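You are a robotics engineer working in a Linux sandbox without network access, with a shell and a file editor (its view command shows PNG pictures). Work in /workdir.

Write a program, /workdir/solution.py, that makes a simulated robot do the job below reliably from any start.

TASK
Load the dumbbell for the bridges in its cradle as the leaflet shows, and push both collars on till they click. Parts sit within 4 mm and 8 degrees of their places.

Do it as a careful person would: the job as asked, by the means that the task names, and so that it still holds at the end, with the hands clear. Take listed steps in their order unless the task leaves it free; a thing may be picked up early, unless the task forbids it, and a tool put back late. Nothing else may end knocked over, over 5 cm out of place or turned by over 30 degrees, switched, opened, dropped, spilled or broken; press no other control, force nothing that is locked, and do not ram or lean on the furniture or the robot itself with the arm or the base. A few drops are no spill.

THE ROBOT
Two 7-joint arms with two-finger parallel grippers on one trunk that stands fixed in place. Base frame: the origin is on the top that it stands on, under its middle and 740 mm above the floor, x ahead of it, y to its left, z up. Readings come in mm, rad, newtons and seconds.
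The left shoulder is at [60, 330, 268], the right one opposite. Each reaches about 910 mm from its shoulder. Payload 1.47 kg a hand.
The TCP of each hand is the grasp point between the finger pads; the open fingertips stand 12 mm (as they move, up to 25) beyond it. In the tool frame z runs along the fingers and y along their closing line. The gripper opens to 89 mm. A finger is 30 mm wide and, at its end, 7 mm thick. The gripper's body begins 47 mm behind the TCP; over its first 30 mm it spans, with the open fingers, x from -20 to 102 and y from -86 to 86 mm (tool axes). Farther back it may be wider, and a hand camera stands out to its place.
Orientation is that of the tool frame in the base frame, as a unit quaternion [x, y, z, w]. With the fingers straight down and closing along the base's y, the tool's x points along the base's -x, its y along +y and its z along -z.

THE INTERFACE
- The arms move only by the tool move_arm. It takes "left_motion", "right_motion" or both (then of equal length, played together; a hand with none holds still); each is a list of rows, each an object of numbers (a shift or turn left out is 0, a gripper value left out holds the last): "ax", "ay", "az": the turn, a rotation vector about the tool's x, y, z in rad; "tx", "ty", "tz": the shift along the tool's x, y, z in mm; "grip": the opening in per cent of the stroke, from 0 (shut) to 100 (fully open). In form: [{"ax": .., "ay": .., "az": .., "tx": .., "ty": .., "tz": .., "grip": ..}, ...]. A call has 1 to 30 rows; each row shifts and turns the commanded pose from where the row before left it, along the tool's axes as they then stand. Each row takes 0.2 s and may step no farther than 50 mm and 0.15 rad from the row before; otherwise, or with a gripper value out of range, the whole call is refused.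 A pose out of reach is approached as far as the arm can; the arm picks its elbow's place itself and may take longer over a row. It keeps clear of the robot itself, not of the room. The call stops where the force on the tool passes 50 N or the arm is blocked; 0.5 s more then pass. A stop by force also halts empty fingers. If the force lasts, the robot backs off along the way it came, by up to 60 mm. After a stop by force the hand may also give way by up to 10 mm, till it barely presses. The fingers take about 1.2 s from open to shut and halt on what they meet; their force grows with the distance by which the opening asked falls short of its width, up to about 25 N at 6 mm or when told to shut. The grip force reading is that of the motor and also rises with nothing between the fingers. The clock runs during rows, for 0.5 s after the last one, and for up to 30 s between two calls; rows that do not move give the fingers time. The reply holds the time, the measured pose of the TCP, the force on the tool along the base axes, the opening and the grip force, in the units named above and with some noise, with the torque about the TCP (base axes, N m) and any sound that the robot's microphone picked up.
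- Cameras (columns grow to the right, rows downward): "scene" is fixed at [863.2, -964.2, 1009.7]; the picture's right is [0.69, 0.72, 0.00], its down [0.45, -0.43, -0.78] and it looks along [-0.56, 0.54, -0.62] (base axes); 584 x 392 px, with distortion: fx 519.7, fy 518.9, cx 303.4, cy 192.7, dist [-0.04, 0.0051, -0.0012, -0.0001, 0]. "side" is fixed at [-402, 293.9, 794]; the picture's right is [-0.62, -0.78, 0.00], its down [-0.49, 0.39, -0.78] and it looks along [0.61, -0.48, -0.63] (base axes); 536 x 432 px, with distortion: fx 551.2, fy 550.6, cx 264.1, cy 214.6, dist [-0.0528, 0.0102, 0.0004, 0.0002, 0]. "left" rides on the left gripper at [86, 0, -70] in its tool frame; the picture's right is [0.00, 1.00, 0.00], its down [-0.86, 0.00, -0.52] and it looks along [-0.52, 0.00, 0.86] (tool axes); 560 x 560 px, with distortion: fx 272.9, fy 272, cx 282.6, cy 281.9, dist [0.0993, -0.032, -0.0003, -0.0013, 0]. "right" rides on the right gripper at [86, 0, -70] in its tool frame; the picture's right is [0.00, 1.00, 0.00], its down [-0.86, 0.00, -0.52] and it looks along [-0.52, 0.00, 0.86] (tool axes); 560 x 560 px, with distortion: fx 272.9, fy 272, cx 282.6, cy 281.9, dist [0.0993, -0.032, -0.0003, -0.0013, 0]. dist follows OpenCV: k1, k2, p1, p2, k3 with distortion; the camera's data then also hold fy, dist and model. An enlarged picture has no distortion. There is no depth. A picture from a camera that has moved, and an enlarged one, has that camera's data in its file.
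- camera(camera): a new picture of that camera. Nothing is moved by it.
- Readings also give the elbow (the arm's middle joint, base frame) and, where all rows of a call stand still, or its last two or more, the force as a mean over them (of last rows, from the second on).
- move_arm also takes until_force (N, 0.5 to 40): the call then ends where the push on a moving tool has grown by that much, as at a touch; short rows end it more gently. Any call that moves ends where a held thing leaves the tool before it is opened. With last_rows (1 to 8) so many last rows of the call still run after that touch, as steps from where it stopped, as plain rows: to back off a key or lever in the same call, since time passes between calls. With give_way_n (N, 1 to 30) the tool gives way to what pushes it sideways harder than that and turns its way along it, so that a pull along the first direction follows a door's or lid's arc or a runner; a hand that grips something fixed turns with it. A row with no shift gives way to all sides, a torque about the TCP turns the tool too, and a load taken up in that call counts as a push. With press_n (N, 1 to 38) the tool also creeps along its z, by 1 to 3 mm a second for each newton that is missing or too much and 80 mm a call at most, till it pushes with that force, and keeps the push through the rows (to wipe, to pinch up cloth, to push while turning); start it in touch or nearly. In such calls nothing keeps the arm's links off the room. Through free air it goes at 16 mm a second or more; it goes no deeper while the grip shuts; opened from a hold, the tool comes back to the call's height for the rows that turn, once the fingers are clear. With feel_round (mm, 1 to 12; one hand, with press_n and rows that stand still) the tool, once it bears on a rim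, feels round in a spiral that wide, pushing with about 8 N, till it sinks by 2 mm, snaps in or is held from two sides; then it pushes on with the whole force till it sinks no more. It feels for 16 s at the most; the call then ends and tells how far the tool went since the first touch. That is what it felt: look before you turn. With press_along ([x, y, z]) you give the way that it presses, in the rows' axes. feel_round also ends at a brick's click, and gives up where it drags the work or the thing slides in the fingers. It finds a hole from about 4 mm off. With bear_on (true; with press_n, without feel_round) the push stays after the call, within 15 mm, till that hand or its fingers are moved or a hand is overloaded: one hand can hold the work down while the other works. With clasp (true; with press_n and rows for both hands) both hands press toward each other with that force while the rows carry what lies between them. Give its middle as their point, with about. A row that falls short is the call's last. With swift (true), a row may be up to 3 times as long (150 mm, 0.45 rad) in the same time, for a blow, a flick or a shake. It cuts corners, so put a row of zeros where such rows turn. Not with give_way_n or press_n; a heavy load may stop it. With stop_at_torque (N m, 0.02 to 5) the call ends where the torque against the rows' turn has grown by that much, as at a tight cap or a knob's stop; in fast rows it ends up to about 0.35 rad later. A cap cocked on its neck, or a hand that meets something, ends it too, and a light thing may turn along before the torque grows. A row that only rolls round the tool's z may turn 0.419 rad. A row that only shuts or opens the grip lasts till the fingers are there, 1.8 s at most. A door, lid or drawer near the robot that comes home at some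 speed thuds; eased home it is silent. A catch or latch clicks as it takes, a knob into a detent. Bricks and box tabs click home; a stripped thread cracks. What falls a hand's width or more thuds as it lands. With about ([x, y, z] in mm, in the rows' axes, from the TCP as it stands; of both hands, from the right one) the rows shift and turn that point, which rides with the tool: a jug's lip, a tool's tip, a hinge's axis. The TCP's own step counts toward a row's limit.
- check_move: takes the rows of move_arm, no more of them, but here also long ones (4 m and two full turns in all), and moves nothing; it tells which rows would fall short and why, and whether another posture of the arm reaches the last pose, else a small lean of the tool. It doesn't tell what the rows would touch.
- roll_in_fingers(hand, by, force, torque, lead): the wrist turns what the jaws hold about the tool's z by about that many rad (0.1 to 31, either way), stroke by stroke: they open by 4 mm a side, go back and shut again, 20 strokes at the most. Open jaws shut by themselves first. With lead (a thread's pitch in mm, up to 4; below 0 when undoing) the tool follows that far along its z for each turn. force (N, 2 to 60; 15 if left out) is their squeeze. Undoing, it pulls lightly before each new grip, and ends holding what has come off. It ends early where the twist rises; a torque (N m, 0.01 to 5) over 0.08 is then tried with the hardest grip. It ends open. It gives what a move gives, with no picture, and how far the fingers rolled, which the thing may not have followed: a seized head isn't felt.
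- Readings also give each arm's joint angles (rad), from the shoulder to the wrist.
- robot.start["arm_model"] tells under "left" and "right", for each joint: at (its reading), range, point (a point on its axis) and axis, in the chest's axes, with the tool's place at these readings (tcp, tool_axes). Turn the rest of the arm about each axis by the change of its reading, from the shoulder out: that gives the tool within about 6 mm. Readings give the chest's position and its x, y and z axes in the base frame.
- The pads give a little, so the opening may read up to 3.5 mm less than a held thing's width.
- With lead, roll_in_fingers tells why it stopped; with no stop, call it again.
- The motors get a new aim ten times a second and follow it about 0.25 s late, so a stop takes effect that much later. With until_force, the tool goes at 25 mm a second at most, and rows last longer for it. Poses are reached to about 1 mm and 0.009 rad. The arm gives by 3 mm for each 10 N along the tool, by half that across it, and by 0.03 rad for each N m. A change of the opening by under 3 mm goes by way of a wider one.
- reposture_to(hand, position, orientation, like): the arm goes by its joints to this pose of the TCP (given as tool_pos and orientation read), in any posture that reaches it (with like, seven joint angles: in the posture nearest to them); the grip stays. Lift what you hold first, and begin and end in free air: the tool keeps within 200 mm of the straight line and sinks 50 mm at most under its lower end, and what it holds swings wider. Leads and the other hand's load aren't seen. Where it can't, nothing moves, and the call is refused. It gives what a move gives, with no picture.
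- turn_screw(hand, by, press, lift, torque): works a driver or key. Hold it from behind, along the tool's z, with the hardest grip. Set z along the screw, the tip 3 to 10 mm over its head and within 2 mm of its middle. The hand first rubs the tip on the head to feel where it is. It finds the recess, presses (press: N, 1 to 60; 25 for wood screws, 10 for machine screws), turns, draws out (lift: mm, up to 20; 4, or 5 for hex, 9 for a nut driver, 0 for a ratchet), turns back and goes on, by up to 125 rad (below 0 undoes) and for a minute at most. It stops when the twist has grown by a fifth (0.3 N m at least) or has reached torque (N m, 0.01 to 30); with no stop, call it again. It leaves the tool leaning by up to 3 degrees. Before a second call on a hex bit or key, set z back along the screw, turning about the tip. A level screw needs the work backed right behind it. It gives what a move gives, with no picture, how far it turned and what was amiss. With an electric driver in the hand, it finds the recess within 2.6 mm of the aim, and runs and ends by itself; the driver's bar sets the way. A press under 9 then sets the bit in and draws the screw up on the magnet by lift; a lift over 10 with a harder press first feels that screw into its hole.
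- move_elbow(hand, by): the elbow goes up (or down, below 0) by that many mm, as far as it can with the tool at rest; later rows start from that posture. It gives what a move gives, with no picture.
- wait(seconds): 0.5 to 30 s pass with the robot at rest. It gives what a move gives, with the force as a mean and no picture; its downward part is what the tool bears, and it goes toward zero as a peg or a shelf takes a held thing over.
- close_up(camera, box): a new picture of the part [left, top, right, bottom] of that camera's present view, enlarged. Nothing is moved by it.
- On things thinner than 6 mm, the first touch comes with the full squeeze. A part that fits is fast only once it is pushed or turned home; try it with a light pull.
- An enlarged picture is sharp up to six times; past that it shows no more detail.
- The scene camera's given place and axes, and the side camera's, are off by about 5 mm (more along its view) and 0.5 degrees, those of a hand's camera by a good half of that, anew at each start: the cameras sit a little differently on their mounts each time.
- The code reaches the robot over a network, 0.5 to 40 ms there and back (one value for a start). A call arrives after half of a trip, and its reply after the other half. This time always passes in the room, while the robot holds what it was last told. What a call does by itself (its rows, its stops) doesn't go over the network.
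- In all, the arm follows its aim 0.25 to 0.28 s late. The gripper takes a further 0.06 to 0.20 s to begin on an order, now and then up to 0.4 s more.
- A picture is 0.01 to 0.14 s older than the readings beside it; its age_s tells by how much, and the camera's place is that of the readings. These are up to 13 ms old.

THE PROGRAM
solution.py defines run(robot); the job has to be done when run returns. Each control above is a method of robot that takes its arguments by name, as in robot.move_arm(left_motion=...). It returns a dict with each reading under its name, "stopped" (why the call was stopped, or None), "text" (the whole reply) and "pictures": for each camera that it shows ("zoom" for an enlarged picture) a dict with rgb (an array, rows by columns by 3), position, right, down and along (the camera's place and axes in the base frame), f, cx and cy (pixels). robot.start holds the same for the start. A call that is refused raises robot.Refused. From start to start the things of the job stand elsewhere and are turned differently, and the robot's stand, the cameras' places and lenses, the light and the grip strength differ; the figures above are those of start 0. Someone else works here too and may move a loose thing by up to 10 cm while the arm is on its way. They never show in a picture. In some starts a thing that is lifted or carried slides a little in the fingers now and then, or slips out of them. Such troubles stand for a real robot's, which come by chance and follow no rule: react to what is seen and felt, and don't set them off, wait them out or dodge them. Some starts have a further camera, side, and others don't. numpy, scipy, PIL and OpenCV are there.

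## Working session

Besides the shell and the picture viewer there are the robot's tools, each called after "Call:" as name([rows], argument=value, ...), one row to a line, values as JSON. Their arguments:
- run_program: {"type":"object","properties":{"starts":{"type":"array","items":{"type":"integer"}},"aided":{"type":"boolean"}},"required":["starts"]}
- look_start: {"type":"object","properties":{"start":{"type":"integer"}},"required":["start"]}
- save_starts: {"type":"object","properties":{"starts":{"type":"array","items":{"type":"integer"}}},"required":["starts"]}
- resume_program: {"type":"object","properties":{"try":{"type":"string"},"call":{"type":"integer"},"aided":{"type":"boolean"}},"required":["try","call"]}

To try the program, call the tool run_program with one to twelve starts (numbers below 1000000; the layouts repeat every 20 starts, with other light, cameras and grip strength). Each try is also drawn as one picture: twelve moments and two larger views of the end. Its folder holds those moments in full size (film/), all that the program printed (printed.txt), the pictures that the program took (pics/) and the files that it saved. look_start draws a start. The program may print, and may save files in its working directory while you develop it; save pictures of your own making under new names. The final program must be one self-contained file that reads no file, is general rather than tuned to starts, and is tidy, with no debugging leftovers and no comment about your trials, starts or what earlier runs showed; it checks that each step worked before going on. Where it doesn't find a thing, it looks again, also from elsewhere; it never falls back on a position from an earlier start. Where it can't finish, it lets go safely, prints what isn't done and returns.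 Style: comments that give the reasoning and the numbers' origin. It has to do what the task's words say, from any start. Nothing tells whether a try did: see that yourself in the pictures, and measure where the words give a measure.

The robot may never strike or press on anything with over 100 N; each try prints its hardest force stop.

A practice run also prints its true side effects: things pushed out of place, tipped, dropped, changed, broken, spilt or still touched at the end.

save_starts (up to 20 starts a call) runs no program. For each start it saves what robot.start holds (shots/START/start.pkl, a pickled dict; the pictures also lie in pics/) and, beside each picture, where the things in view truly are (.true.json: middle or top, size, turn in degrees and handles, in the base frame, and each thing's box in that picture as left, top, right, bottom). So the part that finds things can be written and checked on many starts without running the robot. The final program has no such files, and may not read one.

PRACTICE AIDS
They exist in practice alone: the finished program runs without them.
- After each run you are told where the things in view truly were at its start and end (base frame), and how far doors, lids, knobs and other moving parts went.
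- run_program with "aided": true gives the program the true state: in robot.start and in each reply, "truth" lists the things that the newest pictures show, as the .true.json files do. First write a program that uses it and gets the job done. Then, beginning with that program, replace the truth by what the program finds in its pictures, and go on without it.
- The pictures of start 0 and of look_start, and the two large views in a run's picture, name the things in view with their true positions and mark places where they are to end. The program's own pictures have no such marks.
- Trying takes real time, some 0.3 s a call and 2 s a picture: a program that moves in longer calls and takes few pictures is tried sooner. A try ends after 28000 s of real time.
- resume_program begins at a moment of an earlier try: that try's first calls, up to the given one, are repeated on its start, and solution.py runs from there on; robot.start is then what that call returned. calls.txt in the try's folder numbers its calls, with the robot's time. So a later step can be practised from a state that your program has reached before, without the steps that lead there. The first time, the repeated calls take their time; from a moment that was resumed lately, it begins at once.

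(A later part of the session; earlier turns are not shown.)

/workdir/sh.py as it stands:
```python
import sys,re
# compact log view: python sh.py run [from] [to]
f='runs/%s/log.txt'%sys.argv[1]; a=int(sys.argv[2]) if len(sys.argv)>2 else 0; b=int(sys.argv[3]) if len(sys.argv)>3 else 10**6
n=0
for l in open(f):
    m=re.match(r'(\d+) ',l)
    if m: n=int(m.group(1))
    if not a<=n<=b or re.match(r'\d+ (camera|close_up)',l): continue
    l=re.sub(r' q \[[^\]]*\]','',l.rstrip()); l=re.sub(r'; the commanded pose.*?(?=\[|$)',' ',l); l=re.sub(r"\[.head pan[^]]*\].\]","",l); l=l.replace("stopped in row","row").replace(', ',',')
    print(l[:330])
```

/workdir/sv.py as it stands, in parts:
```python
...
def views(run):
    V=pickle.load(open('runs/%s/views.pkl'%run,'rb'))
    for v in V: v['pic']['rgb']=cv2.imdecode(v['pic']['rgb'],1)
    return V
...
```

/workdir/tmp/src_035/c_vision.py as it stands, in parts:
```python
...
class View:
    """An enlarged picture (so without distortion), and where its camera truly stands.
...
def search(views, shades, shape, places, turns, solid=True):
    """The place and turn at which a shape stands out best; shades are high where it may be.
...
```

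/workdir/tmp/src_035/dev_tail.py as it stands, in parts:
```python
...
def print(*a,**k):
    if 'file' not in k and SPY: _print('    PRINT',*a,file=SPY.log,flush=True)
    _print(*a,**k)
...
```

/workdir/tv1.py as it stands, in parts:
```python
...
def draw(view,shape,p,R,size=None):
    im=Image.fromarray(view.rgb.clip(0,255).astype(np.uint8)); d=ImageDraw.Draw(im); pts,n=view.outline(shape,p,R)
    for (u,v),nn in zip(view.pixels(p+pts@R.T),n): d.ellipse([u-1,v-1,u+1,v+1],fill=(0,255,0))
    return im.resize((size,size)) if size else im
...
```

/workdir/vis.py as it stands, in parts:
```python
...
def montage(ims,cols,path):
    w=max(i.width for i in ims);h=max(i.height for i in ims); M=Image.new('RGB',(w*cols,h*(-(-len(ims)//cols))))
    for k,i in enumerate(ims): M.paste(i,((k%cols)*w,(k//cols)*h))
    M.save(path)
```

```bash
cd /workdir; awk '/^[0-9]+ /{n=$1} /DROP|PRINT|BARHELD|FIT find_bar/{print n, $0}' runs/039_start405/log.txt | cut -c1-190 | head -24; python sh.py 039_start405 48 66 | cut -c1-200
```

```text
44     FIT find_bar v9 [222.19 -77.8   20.5 ] moved [-1.06  0.62  0.  ] axis [-0.13  0.99  0.  ] share 0.90 [('dumbbell', [221.0, -78.0, 20.0], -173.0, 90)]
48     FIT find_bar v10 [221.43 -79.01  20.5 ] moved [-0.75 -1.21  0.  ] axis [-0.13  0.99  0.  ] share 0.85 [('dumbbell', [221.0, -78.0, 20.0], -173.0, 90)]
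55     BARHELD [ 0.31  0.   10.4 ] [-0.19  0.   10.4 ] [221.49 -78.5   20.5 ] [[221.0, -78.0, 20.0]]
60 DROP left 30 at [149. -58. 114.] [('dumbbell', 146, -58, 92, 38, 93)]
63     BARHELD [-0.19  0.   10.4 ] [ 6.56  0.   10.4 ] [125.34 -58.17 102.75] [[123.0, -52.0, 91.0]]
72     BARHELD [ 6.56  0.   10.4 ] [ 0.56  0.   10.4 ] [125.99 -41.8  103.16] [[124.0, -42.0, 91.0]]
81     BARHELD [ 0.56  0.   10.4 ] [ 1.06  0.   10.4 ] [123.43 -54.45 103.65] [[121.0, -54.0, 92.0]]
88     BARHELD [ 1.06  0.   10.4 ] [ 2.81  0.   10.4 ] [124.14 -46.4  104.25] [[122.0, -44.0, 92.0]]
97     BARHELD [ 2.81  0.   10.4 ] [ 1.56  0.   10.4 ] [124.23 -55.45 103.85] [[122.0, -54.0, 92.0]]
102     PRINT the bar: the bar does not go down into the cradle
120     FIT find_bar v17 [167.01 -50.95  20.5 ] moved [-0.23 -8.54  0.  ] axis [-0.01  1.    0.  ] share 0.51 [('dumbbell', [126.0, -59.0, 70.0], 44.0, 100)]
124     FIT find_bar v18 [238.62 192.15  20.5 ] moved [3.48 0.57 0.  ] axis [1.   0.01 0.  ] share 0.42 [('large', [248.0, 182.0, 53.0], 180.0, 90)]
128     FIT find_bar v19 [ 251.68 -291.48   20.5 ] moved [ 0.33 -3.07  0.  ] axis [ 1.   -0.01  0.  ] share 0.56 [('large', [247.0, -282.0, 53.0], 180.0, 90)]
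136     BARHELD [-0.2  -0.    8.47] [12.05  0.    8.47] [123.4  -62.77  61.69] [[125.0, -59.0, 70.0]]
136     PRINT the bar: the handle is not gripped in its middle
144     FIT find_bar v21 [172.42 -89.08  20.5 ] moved [13.18  1.33  0.  ] axis [0.99 0.11 0.  ] share 0.28 [('dumbbell', [125.0, -59.0, 70.0], 42.0, 100)]
148     FIT find_bar v22 [238.09 192.27  20.5 ] moved [2.95 0.69 0.  ] axis [1.   0.01 0.  ] share 0.44 [('large', [248.0, 182.0, 53.0], 180.0, 90)]
152     FIT find_bar v23 [ 252.26 -291.39   20.5 ] moved [ 0.91 -2.97  0.  ] axis [ 1.   -0.02  0.  ] share 0.58 [('large', [247.0, -282.0, 53.0], 180.0, 90)]
160     BARHELD [-0.05 -0.    8.78] [11.95  0.    8.78] [123.43 -62.53  61.62] [[125.0, -59.0, 70.0]]
160     PRINT the bar: the handle is not gripped in its middle
171     FIT find_bar v25 [156.87  -9.63  20.5 ] moved [-2.37  0.79  0.  ] axis [-0.99  0.14  0.  ] share 0.21 [('dumbbell', [125.0, -60.0, 70.0], 141.0, 100)]
175     FIT find_bar v26 [238.4  192.54  20.5 ] moved [3.26 0.96 0.  ] axis [1.   0.01 0.  ] share 0.45 [('large', [248.0, 182.0, 53.0], 180.0, 90)]
179     FIT find_bar v27 [ 251.91 -291.39   20.5 ] moved [ 0.57 -2.97  0.  ] axis [ 1.   -0.01  0.  ] share 0.56 [('large', [247.0, -282.0, 53.0], 180.0, 90)]
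189     BARHELD [-0.23 -0.    8.19] [11.77  0.    8.19] [123.   -62.53  61.66] [[125.0, -60.0, 70.0]]
    FIT find_bar v10 [221.43 -79.01  20.5 ] moved [-0.75 -1.21  0.  ] axis [-0.13  0.99  0.  ] share 0.85 [('dumbbell',[221.0,-78.0,20.0],-173.0,90)]
49 73s move l [221.2,-78.5,104.7] F [-0.2,-0.4,0.4] M [-0.01,-0.01,0.01] w 51.8 W290
50 74s move l [221.5,-80.2,69.5] F [-0.3,-0.3,0.5] M [0.01,0.01,-0.02] w 51.8 W268
51 75s move l [221.4,-79.2,69.5] F [0.0,-0.5,0.0] M [0.01,0.0,-0.03] w 51.8 W268
52 77s move l [221.4,-79.0,31.0] F [-1.7,-0.6,-0.2] M [0.02,0.02,0.01] w 51.8 W244
53 78s move l [221.5,-78.7,30.9] F [0.8,0.2,-0.1] M [-0.06,0.02,0.01] w 29.7 W244
54 80s wait l [221.5,-78.7,30.9] F [-0.1,0.6,1.0] M [0.29,0.02,0.04] w 29.7 W244
    BARHELD [ 0.31  0.   10.4 ] [-0.19  0.   10.4 ] [221.49 -78.5   20.5 ] [[221.0,-78.0,20.0]]
      changed [('dumbbell',222,-79,103,-103,90)]
56 84s move l [222.1,-78.5,113.1] F [-0.1,-0.3,-6.4] M [-0.03,0.01,-0.02] w 29.7 W293
      changed [('dumbbell',148,-57,103,-180,90)]
57 87s move l [149.1,-57.1,113.8] F [0.0,-0.3,-6.9] M [0.02,0.01,-0.01] w 29.7 W312
      changed [('dumbbell',144,-58,92,22,93)]
58 88s move l [149.5,-58.2,115.0] F [-1.5,-1.5,1.4] M [-0.06,0.07,0.07] w 34.9 W312
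59 90s wait l [149.5,-57.7,114.3] F [-1.4,0.2,0.7] M [0.0,0.06,0.03] w 34.9 W312
      changed [('dumbbell',146,-58,92,38,93)]
60 91s move l [149.0,-57.7,114.5] F [-2.1,1.2,1.7] M [0.06,0.05,-0.01] w 29.1 W312
DROP left 30 at [149. -58. 114.] [('dumbbell',146,-58,92,38,93)]
      changed [('dumbbell',123,-52,91,55,93)]
61 93s move l [127.2,-51.7,113.2] F [-0.6,0.0,-0.1] M [-0.01,0.01,-0.04] w 29.1 W316
62 95s wait l [127.1,-51.6,113.0] F [-0.1,-0.3,-0.6] M [0.0,-0.01,0.0] w 29.1 W316
    BARHELD [-0.19  0.   10.4 ] [ 6.56  0.   10.4 ] [125.34 -58.17 102.75] [[123.0,-52.0,91.0]]
      changed [('dumbbell',123,-47,92,55,93)]
64 96s move l [126.7,-46.3,114.1] F [-0.4,0.2,-0.8] M [0.02,-0.01,0.03] w 29.1 W322
      changed [('dumbbell',122,-45,92,56,93)]
65 96s move l [125.5,-44.6,113.7] F [0.4,-0.1,-0.9] M [-0.03,-0.06,0.05] w 29.1 W323
66 97s move l [125.6,-44.7,113.8] F [0.0,1.1,-0.5] M [0.0,-0.05,-0.02] w 29.1 W323
      changed [('dumbbell',124,-46,74,-72,83)]
```

```bash
cd /workdir; awk '/^[0-9]+ /{n=$1} /DROP|PRINT|BARHELD|FIT find_bar/{print n, $0}' runs/039_start414/log.txt | cut -c1-190 | head -20; for r in 404 411; do awk '/^[0-9]+ /{n=$1} /DROP left 30|PRINT the bar|BARHELD/{print n, $0}' runs/039_start$r/log.txt | cut -c1-190 | head -12; done
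```

```text
45     FIT find_bar v9 [248.77 -18.83  20.5 ] moved [-3.22  1.28  0.  ] axis [-0.18  0.98  0.  ] share 0.88 [('dumbbell', [248.0, -19.0, 20.0], -170.0, 90)]
49     FIT find_bar v10 [248.17 -19.91  20.5 ] moved [-0.6  -1.09  0.  ] axis [-0.18  0.98  0.  ] share 0.85 [('dumbbell', [248.0, -19.0, 20.0], -170.0, 90)]
56     BARHELD [-0.05  0.    8.9 ] [-0.55  0.    8.9 ] [248.52 -19.45  20.5 ] [[248.0, -19.0, 20.0]]
57     PRINT the bar: it slipped out of the fingers
64     FIT find_bar v12 [250.11 -19.27  20.5 ] moved [-1.87  0.84  0.  ] axis [-0.17  0.99  0.  ] share 0.89 [('dumbbell', [249.0, -19.0, 20.0], -170.0, 90)]
68     FIT find_bar v13 [249.1  -19.87  20.5 ] moved [-1.01 -0.6   0.  ] axis [-0.17  0.98  0.  ] share 0.85 [('dumbbell', [249.0, -19.0, 20.0], -170.0, 90)]
77     BARHELD [-0.69  0.   10.2 ] [-0.94  0.   10.2 ] [249.35 -19.59  20.5 ] [[249.0, -19.0, 20.0]]
82 DROP left 30 at [163.  -7. 114.] [('dumbbell', 184, 4, 22, -173, 91)]
82     PRINT the bar: it slipped out of the fingers
89     FIT find_bar v15 [184.83   5.04  20.5 ] moved [-3.16  1.15  0.  ] axis [-0.14  0.99  0.  ] share 0.76 [('dumbbell', [184.0, 4.0, 22.0], -173.0, 91)]
93     FIT find_bar v16 [183.98   3.87  20.5 ] moved [-0.85 -1.17  0.  ] axis [-0.14  0.99  0.  ] share 0.51 [('dumbbell', [184.0, 4.0, 22.0], -173.0, 91)]
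93     PRINT the bar: the bar is no longer where it was
100     FIT find_bar v17 [184.78   4.69  20.5 ] moved [-3.21  0.8   0.  ] axis [-0.14  0.99  0.  ] share 0.79 [('dumbbell', [184.0, 4.0, 22.0], -173.0, 91)]
104     FIT find_bar v18 [184.15   3.41  20.5 ] moved [-0.63 -1.28  0.  ] axis [-0.13  0.99  0.  ] share 0.51 [('dumbbell', [184.0, 4.0, 22.0], -173.0, 91)]
104     PRINT the bar: the bar is no longer where it was
111     FIT find_bar v19 [184.77   4.65  20.5 ] moved [-3.22  0.76  0.  ] axis [-0.14  0.99  0.  ] share 0.77 [('dumbbell', [184.0, 4.0, 22.0], -173.0, 91)]
115     FIT find_bar v20 [183.96   3.74  20.5 ] moved [-0.81 -0.91  0.  ] axis [-0.13  0.99  0.  ] share 0.50 [('dumbbell', [184.0, 4.0, 22.0], -173.0, 91)]
115     PRINT the bar: the bar is no longer where it was
122     FIT find_bar v21 [185.01   4.68  20.5 ] moved [-2.98  0.79  0.  ] axis [-0.14  0.99  0.  ] share 0.76 [('dumbbell', [184.0, 4.0, 22.0], -173.0, 91)]
126     FIT find_bar v22 [184.22   3.71  20.5 ] moved [-0.79 -0.96  0.  ] axis [-0.14  0.99  0.  ] share 0.51 [('dumbbell', [184.0, 4.0, 22.0], -173.0, 91)]
56     BARHELD [-0.45 -0.    8.7 ] [-0.7  0.   8.7] [272.24   6.28  20.5 ] [[272.0, 7.0, 20.0]]
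61 DROP left 30 at [158.   1. 113.] [('dumbbell', 155, 1, 90, 2, 90)]
64     BARHELD [-0.7  0.   8.7] [5.55 0.   8.7 ] [125.7   -6.27 104.05] [[123.0, 0.0, 89.0]]
73     BARHELD [5.55 0.   8.7 ] [-1.2  0.   8.7] [125.21  10.18 103.93] [[123.0, 10.0, 89.0]]
82     BARHELD [-1.2  0.   8.7] [5.3 0.  8.7] [126.    -9.02 101.25] [[123.0, -3.0, 86.0]]
90     BARHELD [5.3 0.  8.7] [5.8 0.  8.7] [125.1    3.98 104.55] [[122.0, 11.0, 90.0]]
97     BARHELD [5.8 0.  8.7] [-0.2  0.   8.7] [124.51   0.41 102.73] [[122.0, 1.0, 87.0]]
103     PRINT the bar: the bar does not go down into the cradle
138     BARHELD [0.21 0.   9.03] [0.46 0.   9.03] [125.32  -0.16  61.41] [[125.0, 0.0, 62.0]]
142     BARHELD [0.46 0.   9.03] [0.71 0.   9.03] [125.12   0.19 103.41] [[125.0, 0.0, 103.0]]
59     BARHELD [ 0.3 -0.   9.2] [0.3 0.  9.2] [233.67  33.71  20.5 ] [[233.0, 34.0, 20.0]]
63 DROP left 30 at [233.  34.  36.] [('dumbbell', 233, 34, 20, -165, 90)]
67     BARHELD [0.3 0.  9.2] [3.55 0.   9.2 ] [124.62  -2.8  103.22] [[123.0, 1.0, 96.0]]
75     BARHELD [3.55 0.   9.2 ] [3.3 0.  9.2] [124.44   3.81 103.73] [[123.0, 7.0, 97.0]]
81     BARHELD [3.3 0.  9.2] [0.8 0.  9.2] [124.53   0.01 103.23] [[123.0, 1.0, 97.0]]
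89     BARHELD [0.8 0.  9.2] [1.8 0.  9.2] [124.83   5.21 102.43] [[124.0, 7.0, 96.0]]
97     BARHELD [1.8 0.  9.2] [1.8 0.  9.2] [125.23  -4.89 104.03] [[124.0, -3.0, 97.0]]
101     PRINT the bar: the bar does not go down into the cradle
134     BARHELD [0.53 0.   9.84] [0.28 0.   9.84] [125.31   0.49  61.41] [[125.0, 1.0, 62.0]]
138     BARHELD [0.28 0.   9.84] [0.28 0.   9.84] [125.41   0.22 104.11] [[125.0, 1.0, 104.0]]
```

```bash
cd /workdir; python sh.py 039_start405 97 118 | cut -c1-170; python - <<'E'
import sys; sys.path.insert(0,"."); from sv import *
V=views('039_start405'); W=views('039_start414')
ims=[Image.fromarray(V[i]['pic']['rgb']) for i in (11,12,17,20)]
for i in (15,16):
    v=W[i]; ims.append(draw(View(v['pic'],v['mount']),v['shape'],v['p'],v['R']))
montage([i.resize((500,500)) for i in ims],3,'tmp/a.png')
E
```

```text
    BARHELD [ 2.81  0.   10.4 ] [ 1.56  0.   10.4 ] [124.23 -55.45 103.85] [[122.0,-54.0,92.0]]
98 128s move l [126.0,-53.9,114.1] F [0.1,-0.6,-6.6] M [-0.02,-0.03,-0.01] w 28.9 W314
      changed [('dumbbell',122,-55,92,-88,85)]
99 129s move l [125.6,-55.0,114.2] F [-0.3,-0.3,-7.3] M [-0.03,-0.02,0.03] w 28.9 W313
      changed [('dumbbell',123,-56,87,-126,89)]
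100 131s move l [126.8,-55.6,108.9] F [0.1,-0.3,-6.7] M [0.01,-0.03,-0.03] w 29.4 W309 row 4 (left hand): UNTIL 
      changed [('dumbbell',123,-55,86,-118,88)]
101 132s wait l [126.4,-55.1,108.6] F [0.1,-0.1,-7.2] M [0.01,-0.04,0.03] w 29.4 W310
      changed [('dumbbell',122,-55,108,-117,88)]
102 133s move l [126.2,-54.6,130.3] F [-0.6,-0.6,-6.2] M [0.0,-0.03,0.01] w 29.4 W324
    PRINT the bar: the bar does not go down into the cradle
      changed [('dumbbell',122,-55,91,-118,88)]
103 134s move l [125.4,-54.4,113.1] F [0.3,0.1,-6.5] M [0.01,-0.07,0.01] w 29.4 W314
104 135s move l [125.5,-54.5,113.4] F [0.2,0.0,-6.8] M [0.03,-0.03,-0.04] w 29.4 W314
      changed [('dumbbell',123,-55,92,-118,88)]
105 136s move l [126.3,-54.2,114.2] F [-1.2,0.2,-6.4] M [0.0,-0.02,-0.01] w 29.4 W315
      changed [('dumbbell',123,-44,92,-118,88)]
106 137s move l [126.6,-43.6,114.4] F [-0.5,0.5,-6.4] M [-0.02,-0.04,0.02] w 29.4 W324
      changed [('dumbbell',121,-44,93,-119,89)]
107 137s move l [125.1,-44.1,114.6] F [-0.9,0.0,-8.3] M [-0.01,-0.01,0.02] w 29.4 W324
      changed [('dumbbell',122,-54,92,-118,88)]
108 138s move l [125.3,-53.8,114.0] F [-0.7,-0.4,-7.1] M [-0.03,-0.02,0.03] w 29.4 W315
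      changed [('dumbbell',124,-42,90,-118,88)]
109 140s move l [128.4,-41.7,112.5] F [0.1,0.1,-6.6] M [0.0,-0.02,-0.03] w 29.4 W325
      changed [('dumbbell',124,-41,91,-117,88)]
110 140s move l [128.1,-41.0,113.5] F [0.5,-0.9,-6.7] M [0.0,-0.03,0.02] w 29.4 W326
      changed [('dumbbell',124,-52,91,-118,88)]
111 141s move l [127.4,-52.1,113.1] F [-0.3,0.1,-7.1] M [0.02,-0.02,0.05] w 29.4 W316
      changed [('dumbbell',135,-55,91,29,91)]
112 143s move l [138.7,-54.9,113.2] F [-0.1,0.6,-7.0] M [0.0,0.01,0.04] w 29.0 W313 row 5 (left hand): UNTIL 
      changed [('dumbbell',137,-56,89,34,93)]
113 144s move l [139.8,-55.5,111.3] F [-1.2,-0.1,-6.3] M [0.03,-0.02,0.0] w 29.9 W311 row 3 (left hand): UNTIL 
      changed [('dumbbell',126,-59,70,44,100)]
114 145s move l [139.9,-55.7,111.6] F [0.4,0.6,0.0] M [-0.02,0.01,-0.01] w 39.9 W313
115 147s move l [148.3,-55.4,200.9] F [-0.4,0.4,0.0] M [-0.01,0.0,0.02] w 39.9 W355
116 148s move l [148.2,-55.7,201.2] F [-0.5,-0.2,0.0] M [0.01,-0.02,0.02] w 51.9 W355
117 150s repo l [195.1,-52.7,265.6] F [0.8,0.6,0.2] M [0.01,-0.02,0.0] w 51.9 W368
118 151s repo l [239.6,-50.4,329.8] F [-0.2,0.6,-0.1] M [-0.03,-0.01,0.0] w 51.9 W369
```

View /workdir/tmp/a.png

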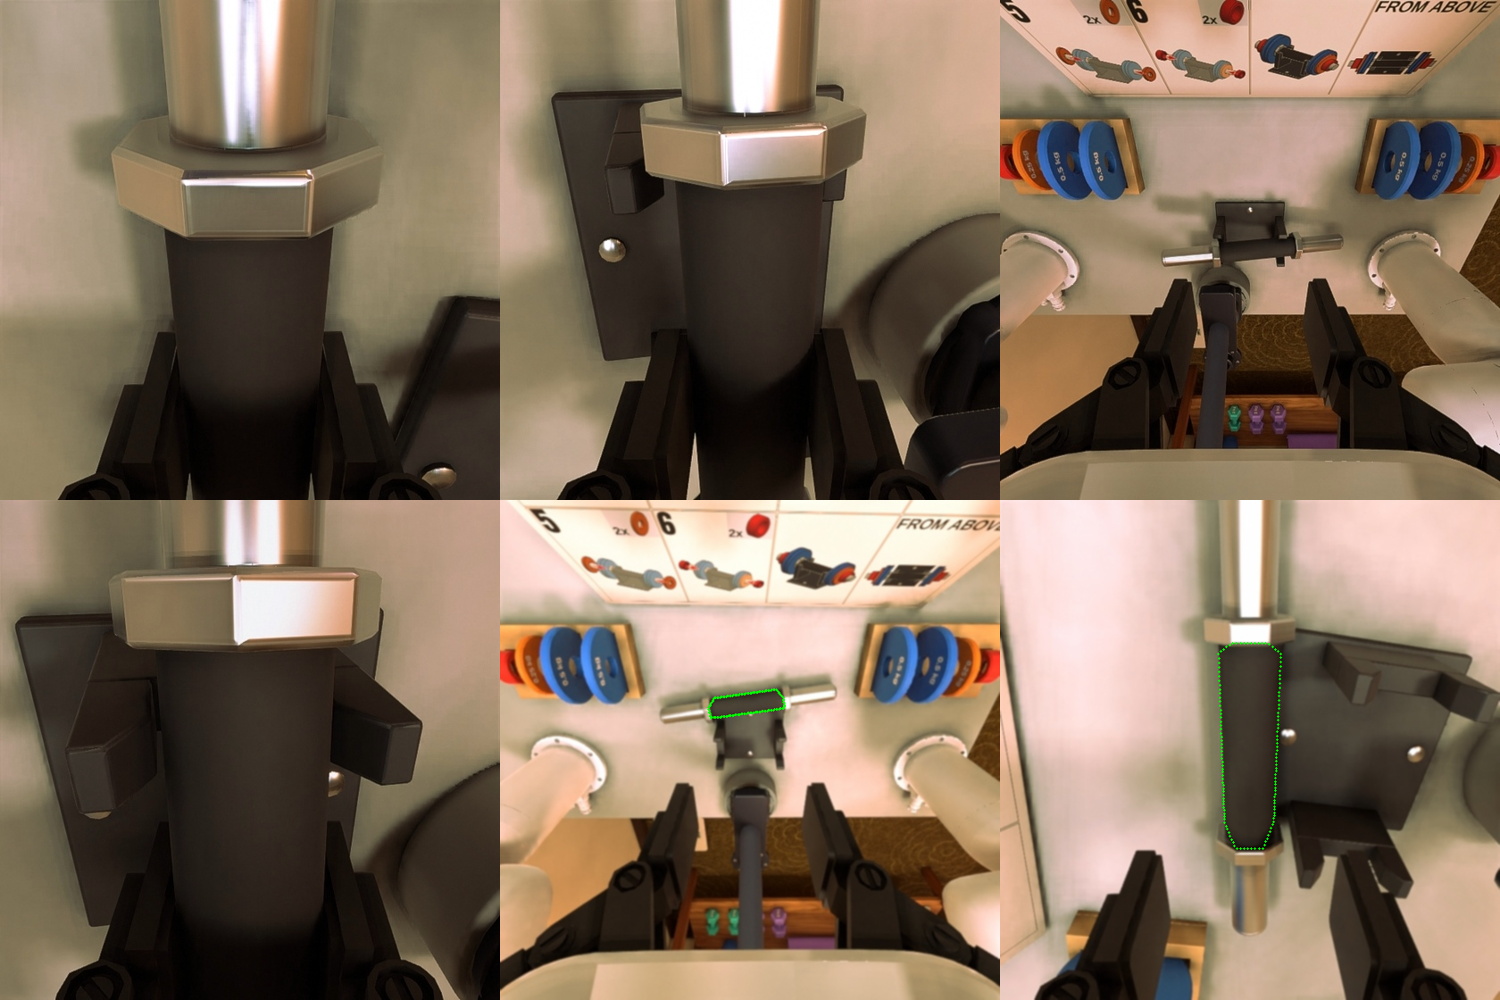

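```bash
cd /workdir; for r in 411 417 400 402; do echo == $r; awk '/^[0-9]+ /{n=$1} /DROP|PRINT|FIT locate/{print n, $0}' runs/039_start$r/log.txt | cut -c1-175 | tail -n $([ $r = 400 ] && echo 28 || echo 7); done; cat runs/0[1-3]*/log.txt 2>/dev/null | grep -c BARHELD; for f in runs/01[3-9]*/log.txt runs/02*/log.txt runs/033*/log.txt; do grep BARHELD $f | sed -n 2p | sed 's/[][]/ /g' | awk -v f=$f '{d=$5-$2; if(d>1.2||d<-1.2) print f,$0}'; done | cut -c1-160
```

```text
== 411
168     PRINT the left large plate at 70 mm: it slipped out of the fingers
183     FIT locate v28 [285.05 145.68  46.43] moved [ 2.11 -1.64 -0.57] axis [-0.  1. -0.] share 0.95 [('large', [285.0, 145.0, 47.0], 180.0, 90)]
334 DROP left 9.0 at [246. 222. 122.] [('small', 252, 222, 63, -179, 90)]
347     PRINT the left small plate at 91 mm: it slipped out of the fingers
362     FIT locate v48 [124.41 194.68   3.48] moved [0.93 0.66 1.48] axis [-0.02  0.    1.  ] share 0.99 [('small', [125.0, 195.0, 5.0], 93.0, 180)]
362     PRINT Stopped: the small plate lies where the fingers have no room. Not in place: the left small plate at 91 mm, the right small plate at 91 mm, the left collar at 106
366     PRINT calls 366 maxW 403
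== 417
344     PRINT the right collar at 106 mm: it slipped out of the fingers
358     FIT locate v50 [ 237.45 -409.57   45.84] moved [-0.64 -0.39 -1.16] axis [-0.    1.    0.07] share 0.97 [('lock', [238.0, -410.0, 47.0], 4.0, 94)]
374 DROP right 44 at [ 204. -260.   72.] [('lock', 17, -199, 10, 66, 0)]
374     PRINT the right collar at 106 mm: it slipped out of the fingers
389     FIT locate v56 [  15.08 -199.41    9.29] moved [ 1.43 -0.36  1.29] axis [ 0.03 -0.    1.  ] share 0.68 [('lock', [17.0, -199.0, 10.0], 66.0, 0)]
389     PRINT Stopped: the collar lies where the fingers have no room. Not in place: the left collar at 106 mm, the right collar at 106 mm.
393     PRINT calls 393 maxW 377
== 400
243     PRINT the left large plate at 81 mm: the way was blocked
266     FIT locate v36 [253.14 126.15  30.28] moved [1.48 0.51 1.28] axis [0. 0. 1.] share 0.80 [('large', [253.0, 126.0, 31.0], -102.0, 0)]
282     PRINT the left large plate at 81 mm: the large plate is not at the rack
299     FIT locate v40 [253.21  30.89  19.08] moved [ 0.52  1.6  -0.92] axis [ 0.   -0.31  0.95] share 0.95 [('large', [253.0, 31.0, 20.0], -100.0, 18)]
328     PRINT the left large plate at 81 mm: the large plate first had to be moved to where it can be gripped
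344     FIT locate v44 [249.25  59.43  47.56] moved [1.94 0.47 0.56] axis [-0.  1.  0.] share 0.81 [('large', [249.0, 59.0, 48.0], 180.0, 90)]
355 DROP left 11.0 at [250.  59. 116.] [('large', 249, 58, 47, 173, 92), ('small', 247, 180, 43, -119, 85)]
358     PRINT the left large plate at 81 mm: it slid down to the fingertips
377     FIT locate v50 [247.44  59.2   46.63] moved [ 1.1   0.31 -0.37] axis [-0.  1.  0.] share 0.81 [('large', [247.0, 59.0, 47.0], -180.0, 90)]
429 DROP left 9.0 at [248. 174. 124.] []
429     PRINT the left small plate at 91 mm: it slipped out of the fingers
443     FIT locate v59 [246.34 178.    42.38] moved [-0.59 -0.24 -1.62] axis [-0.    1.    0.01] share 0.60 [('small', [246.0, 178.0, 43.0], -2.0, 90)]
490 DROP right 9.0 at [ 239. -256.  123.] [('small', 200, -256, 38, 0, 90)]
490     PRINT the right small plate at 91 mm: it slipped out of the fingers
504     FIT locate v68 [ 199.55 -256.23   37.38] moved [ 1.5   1.12 -0.62] axis [-0.  1.  0.] share 0.88 [('small', [200.0, -256.0, 38.0], 0.0, 90)]
565 DROP right 44 at [ 233. -266.   76.] [('lock', 234, -203, 10, -65, 0)]
565     PRINT the right collar at 106 mm: it slipped out of the fingers
579     FIT locate v77 [ 233.49 -203.72    9.23] moved [ 0.04  0.05 -1.77] axis [ 0.01 -0.    1.  ] share 0.95 [('lock', [234.0, -203.0, 10.0], -65.0, 0)]
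588     PRINT the right collar at 106 mm: the fingers met something on their way in
603     FIT locate v82 [ 233.48 -203.82    9.13] moved [-0.17 -0.67 -1.87] axis [0.02 0.   1.  ] share 0.94 [('lock', [234.0, -203.0, 10.0], -65.0, 0)]
610     PRINT the right collar at 106 mm: the fingers met something on their way in
625     FIT locate v87 [ 233.49 -203.75    9.25] moved [ 0.18 -0.3  -1.75] axis [ 0.01 -0.01  1.  ] share 0.95 [('lock', [234.0, -203.0, 10.0], -65.0, 0)]
635     PRINT the right collar at 106 mm: the way was blocked
651     FIT locate v92 [ 235.19 -203.32    9.2 ] moved [0.69 0.09 1.2 ] axis [ 0.02 -0.    1.  ] share 0.95 [('lock', [236.0, -203.0, 10.0], -64.0, 0)]
673     PRINT the right collar at 106 mm: the collar first had to be moved to where it can be gripped
688     FIT locate v97 [ 243.14 -212.07   20.92] moved [ 0.89 -0.62  0.92] axis [-0.02  1.   -0.  ] share 1.00 [('lock', [244.0, -212.0, 22.0], 0.0, 90)]
775     PRINT The dumbbell is loaded, and both collars clicked.
775     PRINT calls 775 maxW 437
== 402
355 DROP right 44 at [ 242. -299.  136.] [('lock', 249, -298, 35, 77, 180)]
355     PRINT the right collar at 106 mm: it slipped out of the fingers
369     FIT locate v49 [ 248.18 -298.62   34.59] moved [-1.12  0.24 -0.41] axis [0.01 0.01 1.  ] share 0.97 [('lock', [249.0, -298.0, 35.0], 77.0, 180)]
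393     PRINT the right collar at 106 mm: the collar first had to be moved to where it can be gripped
408     FIT locate v54 [ 243.02 -161.34   21.38] moved [ 1.02 -0.43  1.38] axis [-0.  1. -0.] share 1.00 [('lock', [244.0, -161.0, 22.0], 0.0, 90)]
486     PRINT The dumbbell is loaded, and both collars clicked.
486     PRINT calls 486 maxW 385
152
runs/015_start0/log.txt     BARHELD  -0.71 -0.    7.9    4.62 0.   7.9     124.22 -104.59  101.7     124.0, -99.0, 102.0  
runs/015_start10/log.txt     BARHELD   1.  -0.   8.2   10.38  0.    8.2    204.51 -73.26  20.6     204.0, -64.0, 20.0  
runs/015_start11/log.txt     BARHELD  0.23 0.   8.9    8.98 0.   8.9    235.38  25.79  20.4     233.0, 34.0, 20.0  
runs/015_start12/log.txt     BARHELD  -0.58  0.    9.2    9.  0.  9.2   124.4  -59.77 102.91    124.0, -50.0, 103.0  
runs/015_start13/log.txt     BARHELD  0.02 0.   7.9    8.02 0.   7.9    243.01 -57.91  20.49    243.0, -50.0, 20.0  
runs/015_start2/log.txt     BARHELD  -1.43 -0.    7.21   6.82 0.   7.21   242.18 -45.26  20.49    240.0, -37.0, 20.0  
runs/015_start4/log.txt     BARHELD  -0.86 -0.    8.7    6.89 0.   8.7    273.01  -1.53  20.45    272.0, 7.0, 20.0  
runs/015_start5/log.txt     BARHELD   0.35 -0.    8.8    8.48 0.   8.8    223.28 -86.83  20.52    222.0, -78.0, 20.0  
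runs/015_start6/log.txt     BARHELD   0.44 -0.    9.1    8.94 0.   9.1    252.53 -86.34  20.4     252.0, -77.0, 20.0  
runs/015_start7/log.txt     BARHELD  0.93 0.   8.3    11.08  0.    8.3    229.66 -75.57  20.4     230.0, -65.0, 20.0  
runs/015_start8/log.txt     BARHELD  -0.58 -0.    8.8    9.33 0.   8.8    124.65  -9.81 102.81    125.0, 1.0, 103.0  
runs/015_start9/log.txt     BARHELD  -0.75 -0.    8.9    6.75 0.   8.9    234.54 -51.63  20.5     235.0, -44.0, 20.0  
```

```bash
cd /workdir; python sh.py 039_start400 232 283 | grep -v wait | cut -c1-175
```

```text
232 340s move l [256.4,131.6,136.3] F [-0.4,-0.7,-0.2] M [-0.03,0.02,0.0] w 30.4 W343
233 342s move l [249.3,131.5,97.5] F [0.8,0.7,0.6] M [-0.02,0.01,0.0] w 30.4 W340
      changed [('large',248,131,53,172,90)]
234 343s move l [248.9,131.5,97.3] F [0.3,0.5,0.0] M [0.02,-0.02,0.01] w 10.7 W339
      changed [('large',248,132,90,176,90)]
235 346s move l [248.9,131.5,133.9] F [0.7,0.3,-4.5] M [0.01,-0.03,0.02] w 10.7 W346
      changed [('large',248,132,89,176,90)]
    FIT part_in_hand v32 [248.21 131.92  90.  ] moved [0.3  0.51 0.71] axis [-0. -1.  0.] share 0.90 [('large',[248.0,132.0,89.0],176.0,90)]
    FIT part_in_hand v32 [248.09 131.92  89.94] moved [ 9.81  0.55 17.  ] axis [-0. -1.  0.] share 0.87 [('large',[248.0,132.0,89.0],176.0,90)]
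      changed [('large',245,113,89,176,90)]
238 349s move l [246.2,113.1,133.2] F [-0.5,0.3,-6.0] M [0.0,0.01,-0.02] w 10.7 W344
      changed [('large',254,113,73,-180,90)]
239 350s move l [246.1,113.3,132.9] F [-0.2,-0.3,0.0] M [-0.03,0.01,0.03] w 15.9 W344
      changed [('large',254,113,72,179,90)]
241 352s move l [246.0,113.4,133.0] F [-1.0,0.8,0.5] M [0.01,0.02,0.0] w 11.2 W344
DROP left 11.0 at [246. 113. 133.] [('large',254,113,72,179,90)]
      changed [('large',250,57,71,126,105)]
242 356s move l [240.6,45.9,133.2] F [1.2,2.0,0.3] M [0.21,-0.1,-0.05] w 12.9 W330
      changed [('large',251,40,64,-173,88)]
243 357s move l [243.7,40.9,129.2] F [-0.1,0.3,-0.5] M [0.0,0.03,-0.04] w 11.0 W329 row 4 (left hand): UNTIL 
    PRINT the left large plate at 81 mm: the way was blocked
      changed [('large',249,45,70,-173,88)]
244 359s move l [241.1,46.7,135.6] F [1.4,0.1,-5.2] M [0.01,0.06,0.01] w 11.0 W331
      changed [('large',249,44,69,-173,88)]
245 359s move l [241.0,45.4,134.2] F [-0.7,0.7,-5.6] M [-0.02,0.04,0.0] w 11.0 W331
      changed [('large',249,45,68,-173,88)]
246 360s move l [241.8,45.9,133.6] F [0.1,0.5,-4.4] M [0.01,0.02,0.02] w 11.0 W331
      changed [('large',248,44,67,-173,88)]
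247 361s move l [240.4,45.0,132.4] F [-0.7,-0.4,-5.0] M [0.0,0.04,0.01] w 11.0 W331
      changed [('large',255,117,71,-125,69)]
248 365s move l [248.1,132.1,136.5] F [-0.4,-1.1,-2.2] M [-0.07,-0.02,-0.04] w 11.6 W353
      changed [('large',256,116,71,-127,70)]
249 366s move l [249.7,131.4,136.9] F [-0.2,1.3,2.7] M [0.05,0.0,-0.01] w 11.6 W352
250 366s move l [249.9,131.4,136.9] F [-0.9,3.1,7.1] M [0.06,-0.03,0.0] w 11.6 W352
251 367s move l [249.6,131.7,136.7] F [-0.6,3.2,8.7] M [0.02,-0.08,0.01] w 11.6 W353
      changed [('large',255,118,71,-131,72)]
252 368s move l [249.3,131.0,137.8] F [-0.1,0.6,-0.3] M [0.05,0.0,-0.01] w 11.6 W353 row 2 (left hand): UNTIL 
      changed [('large',253,121,70,-120,68)]
253 371s move l [249.0,131.4,137.4] F [-0.8,1.7,2.0] M [0.08,0.02,0.01] w 21.8 W353
      changed [('large',253,126,31,-102,0),('small',247,180,43,-119,85)]
254 372s move l [263.3,133.6,222.8] F [0.5,0.5,0.0] M [0.02,0.03,0.0] w 21.1 W363
255 373s repo l [300.2,149.3,259.8] F [-0.7,-0.5,1.0] M [-0.01,-0.02,-0.03] w 21.1 W347
258 377s repo l [257.8,90.3,200.0] F [-0.5,-0.1,1.0] M [0.02,0.01,0.0] w 21.1 W350
261 381s repo l [292.1,125.5,200.0] F [-0.3,-0.5,0.8] M [-0.01,0.0,-0.03] w 21.1 W352
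264 385s repo l [257.5,160.5,200.3] F [0.7,0.0,0.0] M [0.0,-0.02,0.0] w 21.1 W344
    FIT locate v36 [253.14 126.15  30.28] moved [1.48 0.51 1.28] axis [0. 0. 1.] share 0.80 [('large',[253.0,126.0,31.0],-102.0,0)]
267 393s move l [257.6,160.4,200.3] F [0.7,0.0,-0.5] M [0.0,-0.01,0.03] w 8.5 W344
268 395s repo l [265.6,133.1,163.5] F [-0.5,0.0,-0.2] M [0.0,-0.03,0.04] w 8.5 W357
269 397s repo l [272.8,106.1,127.5] F [-1.0,-0.4,0.5] M [0.0,-0.01,0.02] w 8.5 W357
270 398s move l [262.4,115.5,96.0] F [1.5,-0.1,-0.1] M [0.02,-0.01,-0.02] w 8.5 W353
271 398s move l [262.7,116.4,96.1] F [0.0,0.5,-0.7] M [0.0,-0.01,0.02] w 8.5 W353
      changed [('large',253,126,30,-102,0)]
272 400s move l [250.7,127.9,59.9] F [0.0,0.0,-0.1] M [-0.01,0.03,0.0] w 8.5 W345
273 401s move l [250.7,128.0,59.9] F [1.1,-0.3,0.6] M [-0.02,0.01,0.04] w 8.5 W346 row 2 (left hand): UNTIL 
      changed [('large',251,51,24,-96,25)]
274 408s move l [251.1,39.3,53.7] F [0.9,-0.1,0.7] M [-0.01,0.0,0.02] w 8.5 W291
      changed [('large',253,31,20,-100,18),('leaflet',671,-100,133,90,0)]
275 411s move l [251.3,3.6,47.4] F [-0.6,-0.3,0.0] M [0.03,0.03,-0.02] w 8.5 W267
      changed [('large',253,31,19,-100,18)]
276 412s move l [246.9,-1.8,44.8] F [1.9,0.3,2.0] M [0.04,-0.05,-0.01] w 9.0 W262
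      changed [('large',253,31,20,-100,18)]
277 414s move l [246.1,-1.1,173.4] F [0.3,0.2,-0.1] M [0.03,0.01,0.0] w 8.5 W308
278 415s move l [246.1,-1.1,173.3] F [-0.6,0.0,-0.5] M [-0.02,0.01,0.01] w 29.7 W308
      changed [('leaflet',671,-100,133,90,0)]
279 416s repo l [248.4,-79.1,134.1] F [-0.4,0.3,0.5] M [-0.05,0.03,0.04] w 29.7 W301
280 418s move l [249.1,-78.8,64.8] F [-0.6,0.3,0.4] M [0.0,0.0,0.0] w 29.7 W265
281 420s move l [249.0,-79.5,25.1] F [0.5,1.1,2.9] M [0.03,0.05,0.01] w 29.7 W241
282 423s move l [248.7,-34.0,25.0] F [0.7,-0.4,0.0] M [0.01,-0.04,-0.01] w 29.7 W271
    PRINT the left large plate at 81 mm: the large plate is not at the rack
283 424s move l [248.7,-34.0,25.0] F [1.2,0.2,0.5] M [0.0,0.02,0.01] w 39.6 W270
```

```bash
cd /workdir; python sh.py 039_start400 580 589 | cut -c1-175; python sh.py 039_start400 628 640 | cut -c1-175; echo;  python sh.py 039_start417 366 374 | cut -c1-175; echo; python sh.py 039_start411 334 348 | cut -c1-175
```

```text
580 869s move r [245.6,-177.3,200.1] F [-0.7,0.3,0.6] M [-0.03,0.0,0.0] w 53.8 W347
581 871s repo r [243.9,-205.1,147.5] F [0.6,-1.1,-0.2] M [-0.03,0.01,0.01] w 53.8 W347
582 873s repo r [242.8,-233.3,93.7] F [0.6,0.3,0.2] M [0.04,0.0,0.03] w 53.8 W347
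583 874s wait r [242.9,-233.2,94.0] F [0.1,1.0,-1.2] M [-0.02,-0.01,0.01] w 53.8 W347
    FIT confirm v78 [ 233.94 -204.5    10.17] moved [ 0.45 -0.78  0.94] axis [ 0.01 -0.    1.  ] share 0.99 [('lock',[234.0,-203.0,10.0],-65.0,0)]
585 875s move r [238.3,-220.2,63.8] F [-0.3,0.0,0.4] M [0.01,-0.03,-0.02] w 53.8 W347
586 876s move r [239.1,-219.0,63.8] F [-0.3,-0.8,0.7] M [-0.02,-0.02,0.01] w 53.8 W347
587 876s move r [238.1,-219.5,63.7] F [-0.4,-0.5,-0.3] M [0.01,0.01,-0.01] w 53.8 W347
588 878s move r [237.2,-214.6,51.7] F [-0.8,0.0,-0.6] M [0.0,0.05,0.02] w 53.8 W347  ["right hand out of reach,approached as far as the arm can: row 3 (row 3: the arm would me
    PRINT the right collar at 106 mm: the fingers met something on their way in
589 879s move r [237.1,-214.6,51.6] F [0.5,0.9,-0.3] M [0.03,0.01,-0.04] w 64.0 W347
628 938s repo r [242.4,-233.7,94.1] F [0.2,0.4,-0.3] M [-0.02,0.0,0.04] w 54.1 W347
629 940s wait r [242.9,-233.6,93.9] F [-0.6,-0.3,-0.1] M [0.05,0.01,0.0] w 54.1 W347
    FIT confirm v88 [ 234.38 -204.38   10.  ] moved [ 0.89 -0.63  0.74] axis [ 0.01 -0.01  1.  ] share 0.97 [('lock',[234.0,-203.0,10.0],-65.0,0)]
631 941s move r [238.2,-219.7,63.1] F [0.2,1.0,0.3] M [-0.01,-0.01,-0.01] w 54.1 W347
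632 941s move r [239.4,-219.7,63.0] F [0.0,0.3,0.4] M [0.0,0.0,0.01] w 54.1 W347
633 943s move r [235.8,-204.3,30.3] F [0.8,-0.2,0.1] M [0.01,0.01,-0.02] w 54.1 W347
      changed [('lock',235,-203,10,-64,0)]
634 945s move r [235.9,-204.2,30.3] F [0.6,-0.4,0.5] M [0.0,0.04,-0.02] w 42.9 W347
      changed [('lock',235,-203,12,-64,0)]
635 946s move r [235.8,-204.2,32.2] F [-0.2,0.0,-0.3] M [0.02,0.03,-0.02] w 42.9 W347  ["right hand out of reach,approached as far as the arm can: row 2 (row 2: the arm would 
    PRINT the right collar at 106 mm: the way was blocked
      changed [('lock',235,-203,11,-64,0)]
636 947s move r [235.9,-204.2,30.9] F [-0.2,0.6,-0.2] M [0.0,-0.02,0.01] w 42.9 W347
      changed [('lock',236,-203,10,-64,0)]
637 948s move r [235.9,-204.2,30.1] F [0.0,-0.4,0.3] M [-0.01,-0.02,0.02] w 52.4 W347
638 949s move r [246.7,-240.1,111.6] F [-0.6,1.0,1.1] M [0.04,0.02,-0.01] w 52.4 W347
639 951s repo r [273.1,-296.4,186.4] F [0.3,0.6,0.6] M [-0.01,0.02,-0.01] w 52.4 W347
640 952s repo r [299.0,-350.4,260.1] F [0.4,0.8,-1.0] M [0.01,0.0,0.02] w 52.4 W347

366 568s move r [239.1,-411.5,75.7] F [-0.8,-1.0,-0.4] M [-0.01,-0.03,-0.01] w 43.4 W346
      changed [('lock',238,-409,62,3,92)]
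367 570s wait r [239.1,-411.5,75.5] F [0.1,0.0,-0.2] M [0.02,-0.03,-0.02] w 43.4 W346
    FIT part_in_hand v52 [ 237.26 -410.55   63.06] moved [-0.47 -0.06  0.18] axis [-0.01  1.    0.07] share 0.59 [('lock',[238.0,-409.0,62.0],3.0,92)]
    FIT part_in_hand v52 [ 234.91 -395.52   45.02] moved [-1.48  6.16 -6.52] axis [-0.01  1.    0.07] share 0.48 [('lock',[238.0,-409.0,62.0],3.0,92)]
      changed [('lock',241,-265,63,-2,88)]
369 576s move r [244.3,-266.0,75.4] F [0.0,0.7,0.1] M [0.0,0.02,-0.01] w 43.4 W346
      changed [('lock',241,-265,62,-2,88)]
370 577s move r [244.4,-266.5,74.5] F [-1.1,-0.2,0.0] M [0.0,0.03,0.01] w 43.4 W346
      changed [('lock',198,-259,60,-2,88)]
371 580s move r [203.5,-260.3,72.4] F [0.0,-1.2,-1.0] M [0.0,-0.01,0.03] w 43.4 W346
      changed [('lock',59,-245,25,43,84)]
372 580s move r [203.6,-260.3,72.4] F [0.4,0.2,0.1] M [0.04,0.01,0.03] w 48.0 W346
      changed [('lock',17,-199,10,66,0)]
373 582s wait r [203.6,-260.3,72.4] F [0.4,0.5,-1.2] M [0.0,0.03,-0.02] w 48.0 W346
374 583s move r [203.6,-260.3,72.3] F [0.6,0.4,0.6] M [0.04,0.01,-0.01] w 0.1 W346
DROP right 44 at [ 204. -260.   72.] [('lock',17,-199,10,66,0)]
    PRINT the right collar at 106 mm: it slipped out of the fingers

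334 485s move l [245.6,221.8,121.7] F [-0.9,0.7,-0.5] M [0.04,0.01,0.01] w 8.8 W351
DROP left 9.0 at [246. 222. 122.] [('small',252,222,63,-179,90)]
      changed [('small',247,150,62,151,98)]
335 488s move l [240.1,145.1,121.0] F [-0.3,-0.1,0.2] M [-0.01,0.03,0.04] w 9.3 W345
      changed [('small',247,150,44,151,98)]
336 490s move l [239.9,144.9,103.3] F [-0.1,0.1,-0.4] M [0.0,0.02,-0.03] w 9.3 W342
      changed [('small',131,148,43,159,98)]
337 495s move l [130.1,143.2,103.4] F [-0.5,-0.5,-0.7] M [0.03,0.02,0.03] w 9.3 W390
338 496s wait l [130.2,143.2,103.4] F [0.0,-0.9,0.9] M [0.0,0.02,-0.02] w 9.3 W389
    FIT part_in_hand v44 [144.45 145.39  65.05] moved [19.62  2.36  5.01] axis [ 0. -1.  0.] share 0.33 [('small',[131.0,148.0,43.0],159.0,98)]
    FIT part_in_hand v44 [152.73 145.48  54.16] moved [31.58  2.52 11.85] axis [ 0. -1.  0.] share 0.22 [('small',[131.0,148.0,43.0],159.0,98)]
      changed [('small',131,146,44,159,98)]
340 497s move l [130.2,141.2,103.7] F [0.3,0.0,-0.2] M [0.02,0.01,0.01] w 9.3 W388
341 498s move l [130.1,141.1,104.0] F [-0.3,0.2,-0.6] M [-0.06,0.01,-0.01] w 9.3 W389
342 499s move l [130.1,141.2,104.4] F [0.2,-0.5,0.0] M [-0.03,0.0,-0.03] w 9.3 W389
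343 500s wait l [130.1,141.2,104.4] F [0.4,0.1,-0.4] M [-0.03,-0.02,-0.02] w 9.3 W389
      changed [('dumbbell',124,-2,62,0,90),('large',124,68,61,-180,90),('large',124,79,60,-180,90),('small',130,143,43,159,98),('large',125,-73,60,-180,90),('large',124,-84,60
344 501s move l [129.3,137.7,103.2] F [0.7,-0.2,-0.1] M [-0.01,0.01,-0.02] w 9.3 W386 row 4 (left hand): UNTIL 
      changed [('small',130,142,45,160,97)]
345 503s wait l [129.0,137.7,104.7] F [0.4,0.5,-0.3] M [0.0,-0.03,0.02] w 9.3 W387
      changed [('small',125,195,7,95,176)]
346 504s move l [129.4,135.9,104.6] F [0.8,0.3,-0.6] M [-0.02,0.02,0.0] w 0.2 W386 row 4 (left hand): UNTIL 
      changed [('small',125,195,5,93,180)]
347 505s wait l [129.4,136.0,104.5] F [0.2,0.0,0.1] M [-0.03,0.02,0.03] w 0.2 W386
    PRINT the left small plate at 91 mm: it slipped out of the fingers
348 506s move l [129.3,136.1,104.5] F [1.2,-0.7,-0.5] M [-0.01,0.01,0.01] w 9.9 W388
```

```bash
cd /workdir; cat > tmp/sl.py <<'E'
import glob,re,sys,numpy as np
for f in sorted(glob.glob('runs/*/log.txt')):
    if not re.search(sys.argv[1],f): continue
    t=open(f).read()
    if 'DROP' in t: continue
    seen=set(); out=[]; n=0
    for l in t.split('\n'):
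        m=re.match(r'(\d+) ',l)
        if m: n=m.group(1)
        m=re.search(r'FIT part_in_hand (v\d+) \[(.*?)\] moved \[(.*?)\].*share ([\d.]+) (.*)',l)
        if m and m.group(1) not in seen:
            seen.add(m.group(1)); d=np.array(m.group(3).split(),float)
            if np.linalg.norm(d)>3.2 or float(m.group(4))<.45: out.append('%s %s x%s %s %s'%(n,m.group(5)[3:8],m.group(2).split()[0],d.round().astype(int),m.group(4)))
        if 'PRINT' in l and ('slip' in l or 'slid' in l): out.append(n+l.split('PRINT')[1][:70])
    if out: print(f[5:-8],' | '.join(out))
E
python tmp/sl.py '/0(1[5-9]|2|3[0-4])' | cut -c1-330; ls -d runs/0{15,16,17,18,19,2,30,31,32,33,34}* | wc -l; grep -h "^588 " runs/039_start400/log.txt | cut -c150-520
```

```text
015_start8 207 small x124.29 [-1  0 -5] 0.87 | 238 small x122.75 [-1  0 -5] 0.86
016_start0 81 large x124.02 [ 1  0 -6] 0.95 | 151 large x130.92 [ 7  0 -1] 0.94
019_start0 310 the left collar at 106 mm: it slipped out of the fingers
019_start14 247 small x119.06 [-4  0 -4] 0.78
019_start7 236 the right small plate at 91 mm: it slipped out of the fingers
025_start7 21 x: it slipped out of the fingers
033_start200 254 small x243.31 [-5  0 -4] 0.84
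033_start202 337 lock' x125.73 [1 0 3] 0.55
033_start207 112 the right large plate at 70 mm: it slipped out of the fingers
033_start208 306 lock' x126.67 [1 3 2] 0.59
033_start211 88 large x249.77 [1 0 4] 0.86 | 182 large x249.88 [ 1 -1  3] 0.86 | 220 small x120.62 [-3 -1  1] 0.78
033_start212 249 small x243.74 [-4  0 -4] 0.73
51
 out of reach, approached as far as the arm can: row 3 (row 3: the arm would meet the robot's body; short by 4.0 mm and 0.0 rad)"]
```

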